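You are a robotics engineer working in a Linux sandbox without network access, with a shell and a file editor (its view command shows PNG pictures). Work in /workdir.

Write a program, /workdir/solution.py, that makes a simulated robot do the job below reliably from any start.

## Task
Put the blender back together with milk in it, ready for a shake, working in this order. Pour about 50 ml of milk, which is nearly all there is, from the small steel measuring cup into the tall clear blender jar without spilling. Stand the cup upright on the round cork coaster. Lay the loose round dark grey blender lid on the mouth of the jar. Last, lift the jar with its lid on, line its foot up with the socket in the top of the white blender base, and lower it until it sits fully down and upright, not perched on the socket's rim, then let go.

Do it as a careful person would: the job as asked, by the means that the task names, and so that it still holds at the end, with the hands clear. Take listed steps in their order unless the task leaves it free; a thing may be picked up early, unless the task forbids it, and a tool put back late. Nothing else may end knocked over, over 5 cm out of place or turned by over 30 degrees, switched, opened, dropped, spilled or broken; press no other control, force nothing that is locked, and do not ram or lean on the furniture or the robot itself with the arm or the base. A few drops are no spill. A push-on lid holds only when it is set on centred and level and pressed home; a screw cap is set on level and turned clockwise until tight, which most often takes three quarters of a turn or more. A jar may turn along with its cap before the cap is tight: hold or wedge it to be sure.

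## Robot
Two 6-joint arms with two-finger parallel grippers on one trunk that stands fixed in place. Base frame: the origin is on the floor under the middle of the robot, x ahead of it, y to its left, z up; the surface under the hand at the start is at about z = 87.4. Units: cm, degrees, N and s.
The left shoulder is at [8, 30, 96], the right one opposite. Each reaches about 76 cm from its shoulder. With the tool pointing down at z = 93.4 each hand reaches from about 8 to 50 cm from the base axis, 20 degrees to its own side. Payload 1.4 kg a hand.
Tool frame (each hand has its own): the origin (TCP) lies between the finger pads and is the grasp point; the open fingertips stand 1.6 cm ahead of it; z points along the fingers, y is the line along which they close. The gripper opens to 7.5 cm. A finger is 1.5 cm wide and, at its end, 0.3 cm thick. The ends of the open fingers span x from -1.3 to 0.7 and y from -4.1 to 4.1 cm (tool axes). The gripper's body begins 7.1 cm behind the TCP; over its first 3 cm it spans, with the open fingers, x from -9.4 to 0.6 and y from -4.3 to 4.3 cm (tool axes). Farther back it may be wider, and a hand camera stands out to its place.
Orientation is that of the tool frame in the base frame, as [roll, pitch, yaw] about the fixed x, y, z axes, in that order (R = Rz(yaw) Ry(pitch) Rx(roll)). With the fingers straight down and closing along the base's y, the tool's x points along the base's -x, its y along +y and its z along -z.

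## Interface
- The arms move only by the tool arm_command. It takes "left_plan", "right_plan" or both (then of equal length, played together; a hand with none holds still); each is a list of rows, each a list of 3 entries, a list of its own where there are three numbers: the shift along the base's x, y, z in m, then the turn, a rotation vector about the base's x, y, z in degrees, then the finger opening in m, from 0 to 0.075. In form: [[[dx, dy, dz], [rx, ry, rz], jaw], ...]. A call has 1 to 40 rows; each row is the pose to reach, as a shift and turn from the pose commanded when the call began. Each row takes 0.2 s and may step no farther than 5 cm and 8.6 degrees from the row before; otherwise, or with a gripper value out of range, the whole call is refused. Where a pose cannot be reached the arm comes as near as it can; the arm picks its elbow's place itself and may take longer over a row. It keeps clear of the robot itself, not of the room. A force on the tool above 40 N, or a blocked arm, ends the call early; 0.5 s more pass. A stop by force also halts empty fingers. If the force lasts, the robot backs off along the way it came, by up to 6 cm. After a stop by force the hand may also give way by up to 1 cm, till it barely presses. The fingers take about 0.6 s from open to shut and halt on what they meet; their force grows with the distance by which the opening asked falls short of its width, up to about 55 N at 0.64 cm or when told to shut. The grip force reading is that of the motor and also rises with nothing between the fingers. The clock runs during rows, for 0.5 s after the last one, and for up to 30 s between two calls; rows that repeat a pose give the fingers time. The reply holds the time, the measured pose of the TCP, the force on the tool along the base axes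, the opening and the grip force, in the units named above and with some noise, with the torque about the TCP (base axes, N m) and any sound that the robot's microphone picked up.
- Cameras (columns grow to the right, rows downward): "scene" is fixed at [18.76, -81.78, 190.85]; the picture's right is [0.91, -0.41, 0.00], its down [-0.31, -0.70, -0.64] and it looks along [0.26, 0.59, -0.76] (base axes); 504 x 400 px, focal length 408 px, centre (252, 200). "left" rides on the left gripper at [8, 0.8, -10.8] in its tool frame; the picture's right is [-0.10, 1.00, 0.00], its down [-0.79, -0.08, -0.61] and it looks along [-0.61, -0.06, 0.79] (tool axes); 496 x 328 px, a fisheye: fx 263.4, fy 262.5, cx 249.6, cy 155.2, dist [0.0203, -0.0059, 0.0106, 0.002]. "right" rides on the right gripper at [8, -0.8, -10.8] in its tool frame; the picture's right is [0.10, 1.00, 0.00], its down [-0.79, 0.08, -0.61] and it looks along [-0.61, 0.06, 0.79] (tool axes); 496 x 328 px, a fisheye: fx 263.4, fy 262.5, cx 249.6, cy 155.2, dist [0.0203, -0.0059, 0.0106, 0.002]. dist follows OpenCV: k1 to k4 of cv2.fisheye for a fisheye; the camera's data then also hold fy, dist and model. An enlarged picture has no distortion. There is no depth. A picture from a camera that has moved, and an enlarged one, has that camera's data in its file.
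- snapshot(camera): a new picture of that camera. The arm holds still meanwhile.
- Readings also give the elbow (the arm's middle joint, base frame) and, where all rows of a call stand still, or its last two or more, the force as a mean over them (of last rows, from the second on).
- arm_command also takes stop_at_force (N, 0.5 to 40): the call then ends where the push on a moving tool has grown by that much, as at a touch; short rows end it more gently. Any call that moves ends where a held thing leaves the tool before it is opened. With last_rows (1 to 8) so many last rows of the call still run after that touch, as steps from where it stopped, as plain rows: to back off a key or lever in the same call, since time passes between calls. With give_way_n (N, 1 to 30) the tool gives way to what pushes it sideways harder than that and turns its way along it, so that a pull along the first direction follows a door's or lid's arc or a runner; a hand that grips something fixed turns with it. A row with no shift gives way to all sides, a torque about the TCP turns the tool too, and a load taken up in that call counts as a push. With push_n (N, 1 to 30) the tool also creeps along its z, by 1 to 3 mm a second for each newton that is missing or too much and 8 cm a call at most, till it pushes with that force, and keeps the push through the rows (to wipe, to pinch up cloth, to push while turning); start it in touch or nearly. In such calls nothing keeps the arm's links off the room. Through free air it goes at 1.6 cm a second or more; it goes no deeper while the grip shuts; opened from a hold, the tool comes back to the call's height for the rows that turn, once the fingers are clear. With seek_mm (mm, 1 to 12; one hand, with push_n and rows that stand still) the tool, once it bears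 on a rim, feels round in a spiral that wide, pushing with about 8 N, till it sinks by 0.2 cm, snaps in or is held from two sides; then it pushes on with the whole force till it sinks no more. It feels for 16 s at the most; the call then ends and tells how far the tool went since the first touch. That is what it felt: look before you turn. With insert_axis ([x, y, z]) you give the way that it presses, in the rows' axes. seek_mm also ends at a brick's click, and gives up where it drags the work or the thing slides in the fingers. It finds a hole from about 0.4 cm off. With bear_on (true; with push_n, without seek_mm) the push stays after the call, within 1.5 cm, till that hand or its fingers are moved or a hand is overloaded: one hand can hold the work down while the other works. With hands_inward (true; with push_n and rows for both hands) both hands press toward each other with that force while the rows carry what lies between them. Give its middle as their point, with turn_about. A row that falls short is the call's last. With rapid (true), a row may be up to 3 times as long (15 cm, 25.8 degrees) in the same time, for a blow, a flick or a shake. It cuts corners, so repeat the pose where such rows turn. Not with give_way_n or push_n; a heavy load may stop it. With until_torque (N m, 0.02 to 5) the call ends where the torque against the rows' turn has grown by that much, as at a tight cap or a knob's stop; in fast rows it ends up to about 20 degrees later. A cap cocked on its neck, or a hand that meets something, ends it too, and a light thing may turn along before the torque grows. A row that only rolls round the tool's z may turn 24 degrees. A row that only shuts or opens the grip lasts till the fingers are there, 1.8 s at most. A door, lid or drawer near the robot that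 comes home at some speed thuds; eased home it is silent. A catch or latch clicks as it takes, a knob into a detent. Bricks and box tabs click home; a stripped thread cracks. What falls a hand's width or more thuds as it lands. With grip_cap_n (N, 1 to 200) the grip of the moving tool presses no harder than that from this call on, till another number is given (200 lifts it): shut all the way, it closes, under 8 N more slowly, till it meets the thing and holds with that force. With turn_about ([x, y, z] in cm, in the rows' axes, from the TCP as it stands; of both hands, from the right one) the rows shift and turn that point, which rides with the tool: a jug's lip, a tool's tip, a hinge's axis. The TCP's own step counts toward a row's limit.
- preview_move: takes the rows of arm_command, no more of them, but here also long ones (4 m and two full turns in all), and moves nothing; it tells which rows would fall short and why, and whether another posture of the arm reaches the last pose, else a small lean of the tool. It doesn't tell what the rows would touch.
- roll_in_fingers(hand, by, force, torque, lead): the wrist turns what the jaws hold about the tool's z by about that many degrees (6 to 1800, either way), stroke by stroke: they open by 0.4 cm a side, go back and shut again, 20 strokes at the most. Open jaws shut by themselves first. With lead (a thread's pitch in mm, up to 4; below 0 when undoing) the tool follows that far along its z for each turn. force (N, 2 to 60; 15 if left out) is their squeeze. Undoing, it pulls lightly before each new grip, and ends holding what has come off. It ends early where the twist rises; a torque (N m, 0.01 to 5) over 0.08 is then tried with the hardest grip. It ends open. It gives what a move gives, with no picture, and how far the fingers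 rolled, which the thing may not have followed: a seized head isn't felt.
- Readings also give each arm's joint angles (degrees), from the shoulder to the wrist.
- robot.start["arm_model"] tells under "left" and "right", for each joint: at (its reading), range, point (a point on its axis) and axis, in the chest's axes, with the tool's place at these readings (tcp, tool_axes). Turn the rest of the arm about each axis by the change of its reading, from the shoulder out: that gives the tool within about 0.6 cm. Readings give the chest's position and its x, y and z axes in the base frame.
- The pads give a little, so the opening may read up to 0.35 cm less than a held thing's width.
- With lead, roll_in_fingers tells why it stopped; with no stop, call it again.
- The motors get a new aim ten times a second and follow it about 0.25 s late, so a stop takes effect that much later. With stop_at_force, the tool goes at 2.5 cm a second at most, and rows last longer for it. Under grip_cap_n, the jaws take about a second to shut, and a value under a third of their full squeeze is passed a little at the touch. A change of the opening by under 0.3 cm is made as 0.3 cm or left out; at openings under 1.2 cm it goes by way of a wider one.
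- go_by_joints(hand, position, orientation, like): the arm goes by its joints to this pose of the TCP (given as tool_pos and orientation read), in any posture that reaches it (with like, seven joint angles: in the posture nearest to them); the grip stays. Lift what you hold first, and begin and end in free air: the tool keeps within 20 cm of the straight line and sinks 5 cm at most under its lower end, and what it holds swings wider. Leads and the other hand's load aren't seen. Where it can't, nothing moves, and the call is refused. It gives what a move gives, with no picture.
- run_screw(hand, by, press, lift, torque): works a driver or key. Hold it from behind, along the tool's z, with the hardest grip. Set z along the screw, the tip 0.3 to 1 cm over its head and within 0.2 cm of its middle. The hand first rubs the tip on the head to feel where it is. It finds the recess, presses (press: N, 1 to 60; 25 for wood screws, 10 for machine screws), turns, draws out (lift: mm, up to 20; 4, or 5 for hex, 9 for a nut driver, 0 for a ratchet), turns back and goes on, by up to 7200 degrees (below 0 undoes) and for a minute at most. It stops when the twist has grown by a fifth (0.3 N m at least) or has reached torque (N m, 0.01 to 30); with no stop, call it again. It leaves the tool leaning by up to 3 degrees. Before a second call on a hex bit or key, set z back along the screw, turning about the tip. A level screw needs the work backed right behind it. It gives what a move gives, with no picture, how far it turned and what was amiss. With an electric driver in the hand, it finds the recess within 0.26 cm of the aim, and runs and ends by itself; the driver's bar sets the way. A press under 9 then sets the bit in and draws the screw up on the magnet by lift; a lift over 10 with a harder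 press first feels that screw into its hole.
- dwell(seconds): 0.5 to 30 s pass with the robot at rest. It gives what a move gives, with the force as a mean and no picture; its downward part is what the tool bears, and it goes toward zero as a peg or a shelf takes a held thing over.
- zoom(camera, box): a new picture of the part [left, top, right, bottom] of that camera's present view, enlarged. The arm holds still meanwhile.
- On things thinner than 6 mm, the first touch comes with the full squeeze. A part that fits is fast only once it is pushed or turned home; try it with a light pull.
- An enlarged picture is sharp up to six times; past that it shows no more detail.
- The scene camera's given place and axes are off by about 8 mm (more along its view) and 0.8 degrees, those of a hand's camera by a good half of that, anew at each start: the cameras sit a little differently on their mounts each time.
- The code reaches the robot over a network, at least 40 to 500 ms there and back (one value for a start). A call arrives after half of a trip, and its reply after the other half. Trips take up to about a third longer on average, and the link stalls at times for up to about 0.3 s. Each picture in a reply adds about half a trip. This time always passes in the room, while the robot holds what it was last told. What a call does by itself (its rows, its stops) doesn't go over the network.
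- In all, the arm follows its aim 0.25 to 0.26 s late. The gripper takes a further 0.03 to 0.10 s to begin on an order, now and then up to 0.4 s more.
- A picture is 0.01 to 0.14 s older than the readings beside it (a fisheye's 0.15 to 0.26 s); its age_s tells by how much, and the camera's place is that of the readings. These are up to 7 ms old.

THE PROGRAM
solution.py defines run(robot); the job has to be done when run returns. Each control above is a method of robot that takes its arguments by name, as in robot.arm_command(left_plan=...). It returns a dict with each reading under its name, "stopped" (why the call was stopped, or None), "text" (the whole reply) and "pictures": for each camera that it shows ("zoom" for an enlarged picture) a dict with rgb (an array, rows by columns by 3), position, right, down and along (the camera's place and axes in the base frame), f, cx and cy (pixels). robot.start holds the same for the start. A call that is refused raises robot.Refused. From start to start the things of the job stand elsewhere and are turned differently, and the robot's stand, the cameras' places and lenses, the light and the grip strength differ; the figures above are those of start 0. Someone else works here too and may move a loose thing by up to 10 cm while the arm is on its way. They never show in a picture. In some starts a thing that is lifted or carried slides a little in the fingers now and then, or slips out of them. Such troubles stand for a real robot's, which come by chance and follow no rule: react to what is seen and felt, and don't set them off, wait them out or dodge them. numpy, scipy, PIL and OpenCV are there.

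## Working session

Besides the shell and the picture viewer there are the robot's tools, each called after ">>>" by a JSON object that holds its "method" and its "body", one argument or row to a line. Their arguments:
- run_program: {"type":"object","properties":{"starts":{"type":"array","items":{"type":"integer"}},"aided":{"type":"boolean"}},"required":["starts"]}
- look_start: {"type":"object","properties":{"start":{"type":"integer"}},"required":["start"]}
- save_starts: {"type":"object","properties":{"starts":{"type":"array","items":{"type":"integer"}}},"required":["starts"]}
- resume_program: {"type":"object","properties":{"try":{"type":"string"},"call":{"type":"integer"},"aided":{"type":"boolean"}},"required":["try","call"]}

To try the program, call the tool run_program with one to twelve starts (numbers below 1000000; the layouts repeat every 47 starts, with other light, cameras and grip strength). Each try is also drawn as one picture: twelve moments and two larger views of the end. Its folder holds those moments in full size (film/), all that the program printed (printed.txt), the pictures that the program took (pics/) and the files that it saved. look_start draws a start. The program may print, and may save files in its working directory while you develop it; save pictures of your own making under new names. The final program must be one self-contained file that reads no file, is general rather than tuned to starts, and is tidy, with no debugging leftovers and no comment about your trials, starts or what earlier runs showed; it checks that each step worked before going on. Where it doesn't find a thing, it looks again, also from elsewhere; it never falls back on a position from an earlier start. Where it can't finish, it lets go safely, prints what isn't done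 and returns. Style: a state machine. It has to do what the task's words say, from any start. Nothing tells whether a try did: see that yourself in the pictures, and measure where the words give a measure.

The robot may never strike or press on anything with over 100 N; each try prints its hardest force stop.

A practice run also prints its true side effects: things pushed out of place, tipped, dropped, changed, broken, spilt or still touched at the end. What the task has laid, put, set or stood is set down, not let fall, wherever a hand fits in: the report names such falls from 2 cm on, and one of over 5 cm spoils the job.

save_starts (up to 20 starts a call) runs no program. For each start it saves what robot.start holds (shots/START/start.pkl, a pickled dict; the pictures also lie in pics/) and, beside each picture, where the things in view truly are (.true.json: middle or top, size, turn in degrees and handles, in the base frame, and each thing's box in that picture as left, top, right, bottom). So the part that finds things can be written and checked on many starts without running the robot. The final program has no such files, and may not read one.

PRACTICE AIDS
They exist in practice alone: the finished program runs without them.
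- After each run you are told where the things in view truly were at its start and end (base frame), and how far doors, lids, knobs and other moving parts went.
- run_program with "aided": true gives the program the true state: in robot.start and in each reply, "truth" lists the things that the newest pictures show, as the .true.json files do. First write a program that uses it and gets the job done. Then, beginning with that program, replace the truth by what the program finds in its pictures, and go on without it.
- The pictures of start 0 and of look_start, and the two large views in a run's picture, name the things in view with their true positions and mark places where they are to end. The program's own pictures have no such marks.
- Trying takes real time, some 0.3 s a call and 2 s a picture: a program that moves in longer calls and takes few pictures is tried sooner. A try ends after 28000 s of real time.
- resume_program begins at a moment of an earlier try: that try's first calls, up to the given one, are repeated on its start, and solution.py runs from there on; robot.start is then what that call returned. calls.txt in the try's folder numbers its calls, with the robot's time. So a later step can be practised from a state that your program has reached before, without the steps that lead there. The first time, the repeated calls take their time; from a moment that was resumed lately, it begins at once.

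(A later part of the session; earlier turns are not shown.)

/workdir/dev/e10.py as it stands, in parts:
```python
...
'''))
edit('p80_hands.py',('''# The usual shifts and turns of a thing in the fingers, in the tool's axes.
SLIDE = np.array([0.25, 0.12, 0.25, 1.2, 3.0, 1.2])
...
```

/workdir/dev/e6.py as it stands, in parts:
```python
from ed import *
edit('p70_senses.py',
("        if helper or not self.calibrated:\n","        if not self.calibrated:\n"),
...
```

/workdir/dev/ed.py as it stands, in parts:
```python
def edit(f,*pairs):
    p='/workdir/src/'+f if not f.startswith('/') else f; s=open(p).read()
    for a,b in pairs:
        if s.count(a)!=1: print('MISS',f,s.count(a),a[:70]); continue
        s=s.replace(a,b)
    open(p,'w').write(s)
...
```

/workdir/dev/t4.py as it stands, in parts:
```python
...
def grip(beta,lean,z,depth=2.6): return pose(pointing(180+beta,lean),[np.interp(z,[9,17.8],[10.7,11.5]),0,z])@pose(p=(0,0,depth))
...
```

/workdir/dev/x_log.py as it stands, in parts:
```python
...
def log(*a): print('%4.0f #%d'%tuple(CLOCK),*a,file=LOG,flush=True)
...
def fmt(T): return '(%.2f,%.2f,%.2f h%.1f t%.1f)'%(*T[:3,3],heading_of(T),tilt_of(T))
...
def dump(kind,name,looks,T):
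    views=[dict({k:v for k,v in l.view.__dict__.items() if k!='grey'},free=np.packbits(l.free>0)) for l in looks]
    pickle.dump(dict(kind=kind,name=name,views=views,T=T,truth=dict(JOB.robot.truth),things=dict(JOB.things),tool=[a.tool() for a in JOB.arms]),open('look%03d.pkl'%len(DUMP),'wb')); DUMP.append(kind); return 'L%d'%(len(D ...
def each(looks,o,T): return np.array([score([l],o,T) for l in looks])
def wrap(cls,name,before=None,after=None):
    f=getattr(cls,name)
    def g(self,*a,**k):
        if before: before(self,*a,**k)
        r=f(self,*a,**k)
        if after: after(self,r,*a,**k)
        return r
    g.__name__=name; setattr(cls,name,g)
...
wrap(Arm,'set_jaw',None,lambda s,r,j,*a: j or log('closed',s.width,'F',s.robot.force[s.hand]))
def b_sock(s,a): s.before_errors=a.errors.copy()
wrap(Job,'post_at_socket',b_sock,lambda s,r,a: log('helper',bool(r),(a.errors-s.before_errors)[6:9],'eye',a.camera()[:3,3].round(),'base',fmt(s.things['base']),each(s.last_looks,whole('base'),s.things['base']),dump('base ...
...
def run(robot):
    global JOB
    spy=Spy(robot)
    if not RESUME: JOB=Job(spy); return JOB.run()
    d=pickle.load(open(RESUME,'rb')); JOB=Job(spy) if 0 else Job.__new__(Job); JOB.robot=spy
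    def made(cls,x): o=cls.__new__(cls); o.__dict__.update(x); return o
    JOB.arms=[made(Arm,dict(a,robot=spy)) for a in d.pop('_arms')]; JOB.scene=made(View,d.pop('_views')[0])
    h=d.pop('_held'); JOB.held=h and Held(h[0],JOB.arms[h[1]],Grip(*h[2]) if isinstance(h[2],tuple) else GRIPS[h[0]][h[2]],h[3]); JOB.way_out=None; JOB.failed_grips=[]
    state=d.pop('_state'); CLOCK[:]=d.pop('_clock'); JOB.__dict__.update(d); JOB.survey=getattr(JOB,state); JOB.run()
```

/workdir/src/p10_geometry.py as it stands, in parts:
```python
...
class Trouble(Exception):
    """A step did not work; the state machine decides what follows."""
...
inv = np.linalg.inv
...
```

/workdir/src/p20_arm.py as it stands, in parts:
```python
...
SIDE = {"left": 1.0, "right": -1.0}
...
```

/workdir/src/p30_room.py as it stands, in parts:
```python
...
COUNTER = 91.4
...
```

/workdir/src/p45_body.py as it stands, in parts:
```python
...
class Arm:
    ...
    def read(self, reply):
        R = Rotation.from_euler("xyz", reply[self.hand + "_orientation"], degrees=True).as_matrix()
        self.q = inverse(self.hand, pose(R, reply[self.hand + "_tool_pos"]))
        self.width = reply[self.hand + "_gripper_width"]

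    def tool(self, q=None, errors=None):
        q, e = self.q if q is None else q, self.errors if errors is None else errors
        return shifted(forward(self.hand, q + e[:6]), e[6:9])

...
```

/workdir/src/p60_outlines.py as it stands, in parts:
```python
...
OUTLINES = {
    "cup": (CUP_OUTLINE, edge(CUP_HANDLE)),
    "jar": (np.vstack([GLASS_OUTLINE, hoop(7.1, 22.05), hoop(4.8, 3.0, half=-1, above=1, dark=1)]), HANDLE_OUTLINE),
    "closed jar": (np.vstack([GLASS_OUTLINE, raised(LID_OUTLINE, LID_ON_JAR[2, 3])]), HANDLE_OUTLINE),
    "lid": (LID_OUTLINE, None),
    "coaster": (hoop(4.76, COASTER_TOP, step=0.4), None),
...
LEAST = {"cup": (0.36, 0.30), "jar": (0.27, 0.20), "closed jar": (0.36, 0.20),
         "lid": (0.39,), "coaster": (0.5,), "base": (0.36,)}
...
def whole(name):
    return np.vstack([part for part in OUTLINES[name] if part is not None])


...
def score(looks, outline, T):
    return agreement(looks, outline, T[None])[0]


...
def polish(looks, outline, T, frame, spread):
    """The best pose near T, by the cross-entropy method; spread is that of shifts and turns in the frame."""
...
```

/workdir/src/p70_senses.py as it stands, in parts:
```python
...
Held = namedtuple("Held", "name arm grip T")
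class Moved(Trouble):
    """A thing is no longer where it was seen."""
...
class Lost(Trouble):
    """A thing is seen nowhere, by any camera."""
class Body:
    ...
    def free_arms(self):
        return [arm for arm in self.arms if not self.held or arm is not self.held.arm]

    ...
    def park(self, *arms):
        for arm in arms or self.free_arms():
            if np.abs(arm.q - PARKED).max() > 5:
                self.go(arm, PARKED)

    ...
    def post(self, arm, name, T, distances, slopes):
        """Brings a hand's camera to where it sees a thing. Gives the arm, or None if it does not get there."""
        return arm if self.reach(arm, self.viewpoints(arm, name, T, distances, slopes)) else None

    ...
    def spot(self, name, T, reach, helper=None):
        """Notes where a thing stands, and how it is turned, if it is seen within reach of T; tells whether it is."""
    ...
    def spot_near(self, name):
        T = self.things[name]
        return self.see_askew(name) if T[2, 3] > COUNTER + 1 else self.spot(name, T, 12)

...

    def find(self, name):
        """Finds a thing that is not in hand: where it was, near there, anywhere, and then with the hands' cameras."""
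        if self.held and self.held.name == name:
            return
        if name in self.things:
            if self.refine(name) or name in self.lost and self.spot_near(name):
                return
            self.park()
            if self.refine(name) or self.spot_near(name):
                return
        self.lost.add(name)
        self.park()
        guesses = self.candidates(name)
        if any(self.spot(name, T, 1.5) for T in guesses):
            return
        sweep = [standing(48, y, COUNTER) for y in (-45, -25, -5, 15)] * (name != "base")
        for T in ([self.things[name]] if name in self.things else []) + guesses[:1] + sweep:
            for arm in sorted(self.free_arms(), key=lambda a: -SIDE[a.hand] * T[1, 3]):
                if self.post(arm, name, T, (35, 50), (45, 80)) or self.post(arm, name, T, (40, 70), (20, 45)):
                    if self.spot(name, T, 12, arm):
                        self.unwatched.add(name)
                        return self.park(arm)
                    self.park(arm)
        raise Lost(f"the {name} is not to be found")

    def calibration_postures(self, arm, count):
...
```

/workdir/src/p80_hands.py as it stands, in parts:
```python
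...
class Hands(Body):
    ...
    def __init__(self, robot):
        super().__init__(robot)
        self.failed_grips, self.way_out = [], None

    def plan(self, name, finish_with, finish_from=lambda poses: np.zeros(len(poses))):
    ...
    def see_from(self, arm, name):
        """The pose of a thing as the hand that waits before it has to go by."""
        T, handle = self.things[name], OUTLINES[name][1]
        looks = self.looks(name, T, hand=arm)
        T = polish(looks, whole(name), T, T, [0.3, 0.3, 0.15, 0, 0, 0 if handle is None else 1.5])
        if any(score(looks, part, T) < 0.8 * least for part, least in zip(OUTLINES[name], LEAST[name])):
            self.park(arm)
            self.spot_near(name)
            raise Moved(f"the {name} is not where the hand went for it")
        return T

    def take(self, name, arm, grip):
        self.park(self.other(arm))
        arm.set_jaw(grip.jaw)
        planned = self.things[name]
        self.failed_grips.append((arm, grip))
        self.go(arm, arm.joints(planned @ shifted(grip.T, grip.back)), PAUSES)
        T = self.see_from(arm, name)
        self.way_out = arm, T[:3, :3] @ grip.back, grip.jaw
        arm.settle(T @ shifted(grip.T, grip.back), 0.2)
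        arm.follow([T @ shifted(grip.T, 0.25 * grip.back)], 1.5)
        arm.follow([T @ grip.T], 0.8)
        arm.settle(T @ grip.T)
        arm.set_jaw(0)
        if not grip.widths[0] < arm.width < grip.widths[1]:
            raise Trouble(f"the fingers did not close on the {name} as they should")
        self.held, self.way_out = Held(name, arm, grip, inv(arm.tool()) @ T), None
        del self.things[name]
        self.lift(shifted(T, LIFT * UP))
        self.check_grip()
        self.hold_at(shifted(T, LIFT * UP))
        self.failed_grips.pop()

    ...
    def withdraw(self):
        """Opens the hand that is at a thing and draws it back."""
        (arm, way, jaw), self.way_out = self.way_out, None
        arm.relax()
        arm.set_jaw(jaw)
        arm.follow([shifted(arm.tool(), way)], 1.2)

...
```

View /workdir/dev/a.png

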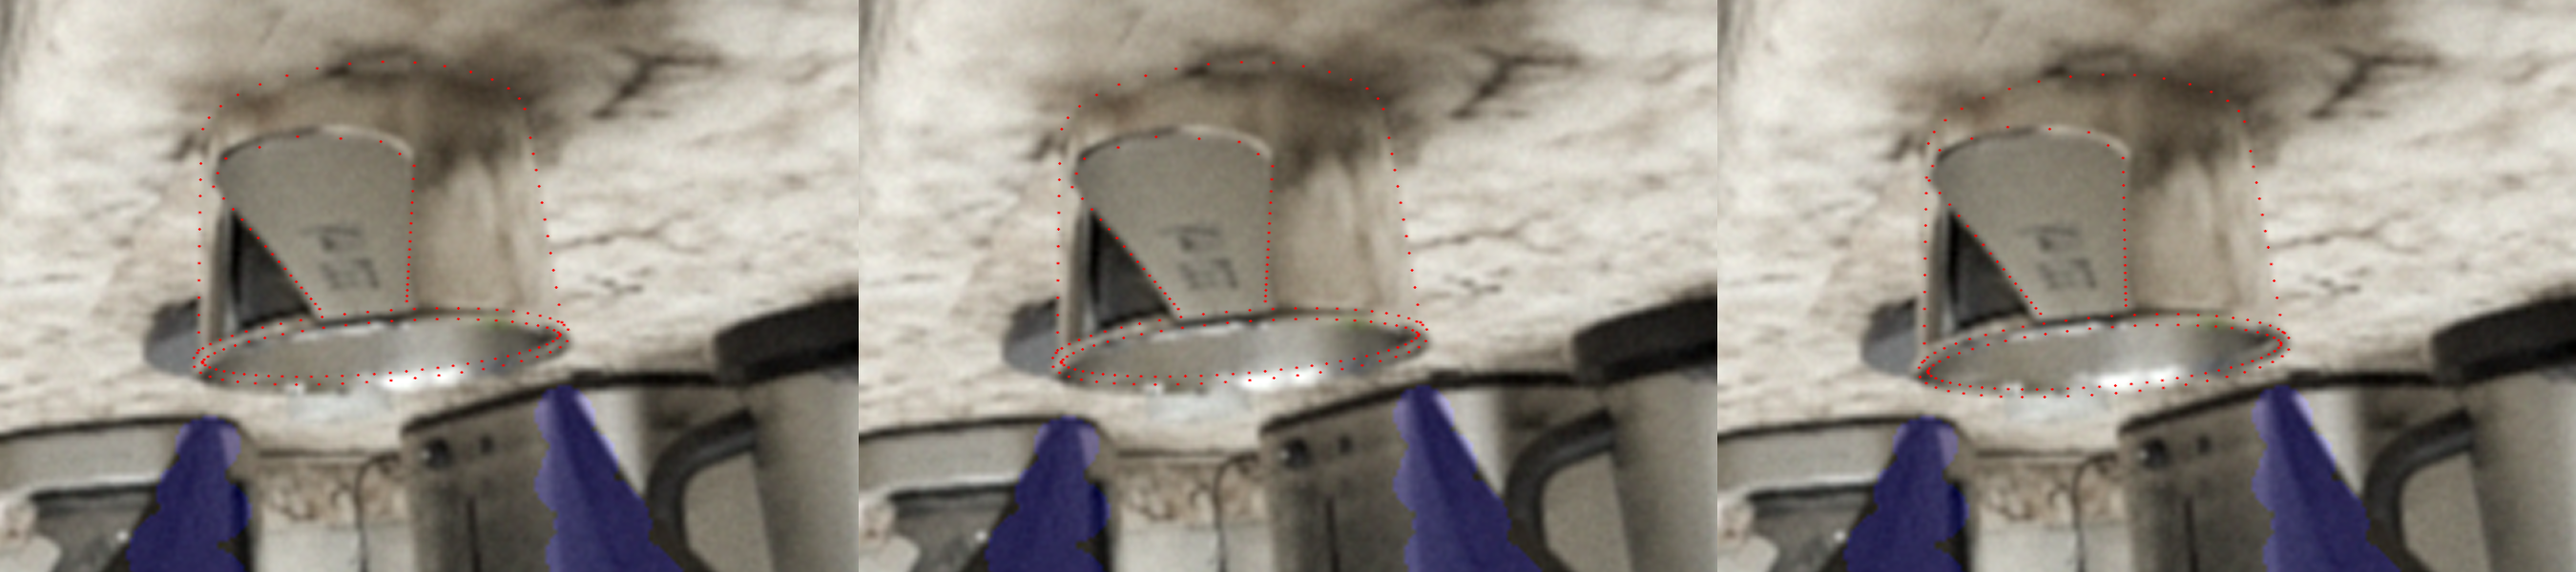

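```bash
cd /workdir/dev; cat > e11.py <<'E'
from ed import edit
edit('p70_senses.py',('''    def find(self, name):
''','''    def look_closely(self, name, T):
        """Looks for a thing around T with the hands' cameras; tells whether it is seen."""
        for arm in sorted(self.free_arms(), key=lambda a: -SIDE[a.hand] * T[1, 3]):
            if self.post(arm, name, T, (35, 50), (45, 80)) or self.post(arm, name, T, (40, 70), (20, 45)):
                seen = self.spot(name, T, 12, arm)
                if seen:
                    self.unwatched.add(name)
                self.park(arm)
                if seen:
                    return True
        return False

    def find(self, name):
'''),('''        for T in ([self.things[name]] if name in self.things else []) + guesses[:1] + sweep:
            for arm in sorted(self.free_arms(), key=lambda a: -SIDE[a.hand] * T[1, 3]):
                if self.post(arm, name, T, (35, 50), (45, 80)) or self.post(arm, name, T, (40, 70), (20, 45)):
                    if self.spot(name, T, 12, arm):
                        self.unwatched.add(name)
                        return self.park(arm)
                    self.park(arm)
        raise Lost(f"the {name} is not to be found")
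''','''        places = ([self.things[name]] if name in self.things else []) + guesses[:1] + sweep
        if not any(self.look_closely(name, T) for T in places):
            raise Lost(f"the {name} is not to be found")
'''))
edit('p80_hands.py',('''        self.failed_grips, self.way_out = [], None
''','''        self.failed_grips, self.misses, self.way_out = [], 0, None
'''),('''        """The pose of a thing as the hand that waits before it has to go by."""
        T, handle = self.things[name], OUTLINES[name][1]
        looks = self.looks(name, T, hand=arm)
        T = polish(looks, whole(name), T, T, [0.3, 0.3, 0.15, 0, 0, 0 if handle is None else 1.5])
        if any(score(looks, part, T) < 0.8 * least for part, least in zip(OUTLINES[name], LEAST[name])):
            self.park(arm)
            self.spot_near(name)
            raise Moved(f"the {name} is not where the hand went for it")
        return T
''','''        """The pose of a thing as the hand that waits before it has to go by; where in doubt, by its camera alone."""
        T, turning = self.things[name], 0 if OUTLINES[name][1] is None else 1.5
        both = self.looks(name, T, hand=arm)
        for looks, spread, enough in ((both, [0.3, 0.3, 0.15], 0.8), (both[1:], [0.4, 0.4, 0.4], 1.1)):
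            seen = polish(looks, whole(name), T, T, spread + [0, 0, turning])
            shares = [score(looks, part, seen) / least for part, least in zip(OUTLINES[name], LEAST[name])]
            if min(shares[-1], np.mean(shares)) > enough * 0.8 ** self.misses:
                return seen
        self.look_again(name)
        raise Moved(f"the {name} is not where the hand went for it")

    def look_again(self, name):
        """Measures a thing that a hand has missed, for it has either moved or been seen wrongly."""
        self.misses += 1
        self.park()
        self.spot_near(name)
        if self.things[name][2, 3] < COUNTER + 1:
            self.look_closely(name, self.things[name])
'''),('''        if not grip.widths[0] < arm.width < grip.widths[1]:
            raise Trouble(f"the fingers did not close on the {name} as they should")
        self.held, self.way_out = Held(name, arm, grip, inv(arm.tool()) @ T), None
''','''        if not grip.widths[0] < arm.width < grip.widths[1]:
            self.withdraw()
            self.look_again(name)
            raise Trouble(f"the fingers did not close on the {name} as they should")
        self.held, self.misses, self.way_out = Held(name, arm, grip, inv(arm.tool()) @ T), 0, None
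'''))
E
python e11.py; awk 'length>120' ../src/*.py
python - <<'E'
s=open('/workdir/dev/x_log.py').read()
s=s.replace("def b_sock(","wrap(Hands,'see_from',None,lambda s,r,a,n: log('see_from',n,fmt(r),'d',(r-s.things[n])[:3,3],*[each(s.last_looks,o,r) for o in OUTLINES[n] if o is not None],dump('from',n,s.last_looks,r)))\nwrap(Hands,'look_again',lambda s,n: log('look_again',n,dump('again',n,s.last_looks,s.things[n])))\ndef b_sock(")
s=s.replace("JOB.way_out=None; JOB.failed_grips=[]","JOB.way_out=None; JOB.failed_grips=[]; JOB.misses=0")
open('/workdir/dev/x_log.py','w').write(s)
E
sh mk.sh; cd ..; grep -v "missing?" runs/060_start502/log.txt | grep -B12 -A16 "stands off" | cut -c1-200;  grep -v "missing?" runs/060_start485/log.txt | grep -B6 -A12 "left the tool" | head -40 | cut -c1-200
```

```text
 290 #190 == stand_cup real 766 cpu 88 pics 115
 290 #190 plan cup 0.0 right hdl52 None
 290 #193 held cup (46.17,-1.96,115.00 h-166.0 t0.9) d [-0.02  0.02  0.01] [ 1.   0.1 -1. ] [0.6  0.26] w 1.73 F 58.3 TRUE [41.8, -3.1, 117.3] y-168.0 t1 z114.6 L30
 297 #197 held cup (44.90,7.28,113.71 h-150.9 t1.2) d [-0.1  -0.04 -0.23] [-0.2  1.1 -0.5] [0.66 0.25] w 1.73 F 57.3 TRUE [41.1, 5.1, 116.1] y-153.0 t0 z113.4 L31
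 303 #201 held cup (44.19,15.85,104.06 h-144.2 t0.5) d [ 0.02 -0.76  0.26] [-0.6 -2.  -1.2] [0.66 0.23] w 1.73 F 57.4 TRUE [40.8, 13.7, 105.9] y-145.0 t1 z103.2 L32
 308 #205 held cup (43.21,22.23,94.24 h-137.3 t0.6) d [-0.13 -0.22 -0.06] [0.2 1.  0.3] [0.64 0.23] w 1.73 F 58.0 TRUE [40.3, 19.8, 96.0] y-138.0 t1 z93.2 L33
 308 #207 held cup (43.18,22.20,94.24 h-137.1 t0.7) d [-0.03 -0.03  0.  ] [0.  0.  0.2] [0.66 0.23] w 1.73 F 58.0 TRUE [40.2, 19.8, 96.0] y-138.0 t1 z93.2 L34
 317 #214 held cup (43.40,23.58,94.75 h-135.2 t0.4) d [-0.12 -0.2  -0.01] [-0.8 -0.1 -0. ] [0.61 0.23] w 1.73 F 58.3 TRUE [40.6, 21.3, 96.3] y-136.0 t0 z93.7 L35
 329 #223 lowered [0.38 0.52 0.88]
 333 #228 refine cup False (43.82,24.01,91.90 h-135.0 t0.0) d [0. 0. 0.] [0.02 0.12] TRUE [40.9, 21.8, 94.5] y-136.0 t0 z91.9 L36
 333 #229 refine cup True (44.04,25.18,91.90 h-134.9 t0.0) d [0.22 1.17 0.  ] [0.48] TRUE [40.9, 21.8, 94.5] y-136.0 t0 z91.9 L37
 333 #230 refine coaster True (43.76,23.62,91.40 h0.0 t0.0) d [0.32 0.13 0.  ] [0.76] TRUE [43.7, 23.5, 91.6] y-94.0 t0 z91.4 L38
 333 #230 PRINT stand_cup: the cup stands off the middle of the coaster
 333 #230 == recover real 883 cpu 101 pics 135
 335 #232 == stand_cup real 885 cpu 101 pics 136
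 335 #233 refine cup True (44.09,25.18,91.90 h-135.3 t0.0) d [ 0.05 -0.    0.  ] [0.52] TRUE [40.9, 21.8, 94.5] y-136.0 t0 z91.9 L39
 335 #234 refine coaster True (43.75,23.61,91.40 h0.0 t0.0) d [-0.01 -0.01  0.  ] [0.76] TRUE [43.7, 23.5, 91.6] y-94.0 t0 z91.4 L40
 335 #234 plan cup 0.0 left hdl30 None
 362 #250 closed 1.71 F 58.1
 365 #254 held cup (44.15,25.40,94.29 h-134.5 t0.6) d [ 0.11  0.19 -0.05] [ 0.6 -0.1  0.8] [0.57 0.33] w 1.71 F 57.7 TRUE [40.9, 21.8, 97.0] y-135.0 t0 z94.4 L41
 365 #257 held cup (44.24,25.54,94.13 h-134.6 t0.6) d [ 0.09  0.14 -0.16] [-0.3 -0.3 -0.1] [0.58 0.35] w 1.71 F 57.7 TRUE [40.9, 21.8, 97.0] y-135.0 t0 z94.4 L42
 380 #262 held cup (43.54,23.58,94.42 h134.8 t0.9) d [-0.24  0.17  0.18] [-0.1  0.4 -0.1] [0.63 0.3 ] w 1.71 F 58.1 TRUE [40.4, 26.1, 97.2] y134.0 t1 z94.5 L43
 380 #264 held cup (43.56,23.56,94.46 h135.0 t0.8) d [ 0.02 -0.01  0.03] [-0.2 -0.2  0.2] [0.64 0.3 ] w 1.71 F 58.1 TRUE [40.4, 26.1, 97.2] y134.0 t1 z94.5 L44
 392 #270 lowered [ 0.1  -0.16 -0.13]
 396 #275 refine cup True (43.81,23.40,91.90 h134.5 t0.0) d [-0.04 -0.05  0.  ] [0.73 0.49] TRUE [40.7, 26.0, 94.5] y134.0 t0 z91.9 L45
 396 #276 refine coaster True (43.70,23.50,91.40 h0.0 t0.0) d [-0.05 -0.11  0.  ] [0.92] TRUE [43.7, 23.4, 91.6] y-94.0 t0 z91.4 L46
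 398 #277 == check_milk real 1004 cpu 113 pics 157
 398 #278 refine cup True (43.84,23.41,91.90 h135.8 t0.0) d [0.02 0.01 0.  ] [0.74] TRUE [40.7, 26.0, 94.5] y134.0 t0 z91.9 L47
 400 #284 milk 17.1 [16.4, 17.7] L48
 202 #129 == take_cup real 421 cpu 68 pics 83
 202 #130 refine cup False (47.51,-17.69,91.40 h-164.7 t0.0) d [0. 0. 0.] [0.21] TRUE [43.6, -19.4, 94.0] y-165.0 t0 z91.4 L19
 207 #133 refine cup True (47.38,-17.56,91.40 h-164.6 t0.0) d [-0.13  0.13  0.  ] [0.68] TRUE [43.6, -19.4, 94.0] y-165.0 t0 z91.4 L20
 207 #134 refine jar True (51.63,0.75,91.40 h1.3 t0.0) d [-0.02 -0.03  0.  ] [0.48] TRUE [54.6, 0.0, 102.4] y180.0 t0 z91.4 L21
 207 #134 plan cup 0.5 right hdl58 None
 224 #148 closed 1.78 F 58.1
 227 #150 STOPPED arm_command stopped in row 5 (right hand): the held thing left the tool; the commanded pose is now the measured one
 227 #150 PRINT take_cup: stopped in row 5 (right hand): the held thing left the tool; the commanded pose is now the measured one
 227 #150 == recover real 468 cpu 72 pics 92
 233 #157 refine cup True (46.86,-17.66,91.40 h-166.5 t0.0) d [-1.16 -0.17  0.  ] [0.46] TRUE [42.9, -19.3, 94.0] y-167.0 t0 z91.4 L24
 234 #158 == take_cup real 478 cpu 72 pics 95
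 234 #159 refine cup True (46.85,-17.67,91.40 h-166.7 t0.0) d [-0.02 -0.01  0.  ] [0.45] TRUE [42.9, -19.3, 94.0] y-167.0 t0 z91.4 L25
 237 #165 milk 66.4 [67.7, 65.7] L26
 237 #166 refine cup True (46.70,-17.62,91.40 h-166.1 t0.0) d [-0.15  0.05  0.  ] [0.51] TRUE [42.9, -19.3, 94.0] y-167.0 t0 z91.4 L27
 237 #167 refine jar False (51.63,0.75,91.40 h1.3 t0.0) d [0. 0. 0.] [0.27] TRUE [54.6, 0.0, 102.4] y180.0 t0 z91.4 L28
 244 #170 refine jar True (51.63,0.75,91.40 h1.3 t0.0) d [-0. -0.  0.] [0.47] TRUE [54.6, 0.0, 102.4] y180.0 t0 z91.4 L29
 244 #170 plan cup 0.5 right hdl58 None
 258 #182 closed 1.78 F 57.6
 262 #186 held cup (46.42,-17.90,93.61 h-166.9 t0.3) d [-0.01 -0.05 -0.07] [-0.1 -0.3  0.1] [0.64 0.25] w 1.78 F 58.0 TRUE [42.7, -19.5, 96.3] y-166.0 t1 z93.6 L30
 265 #188 == pour real 540 cpu 78 pics 112
```

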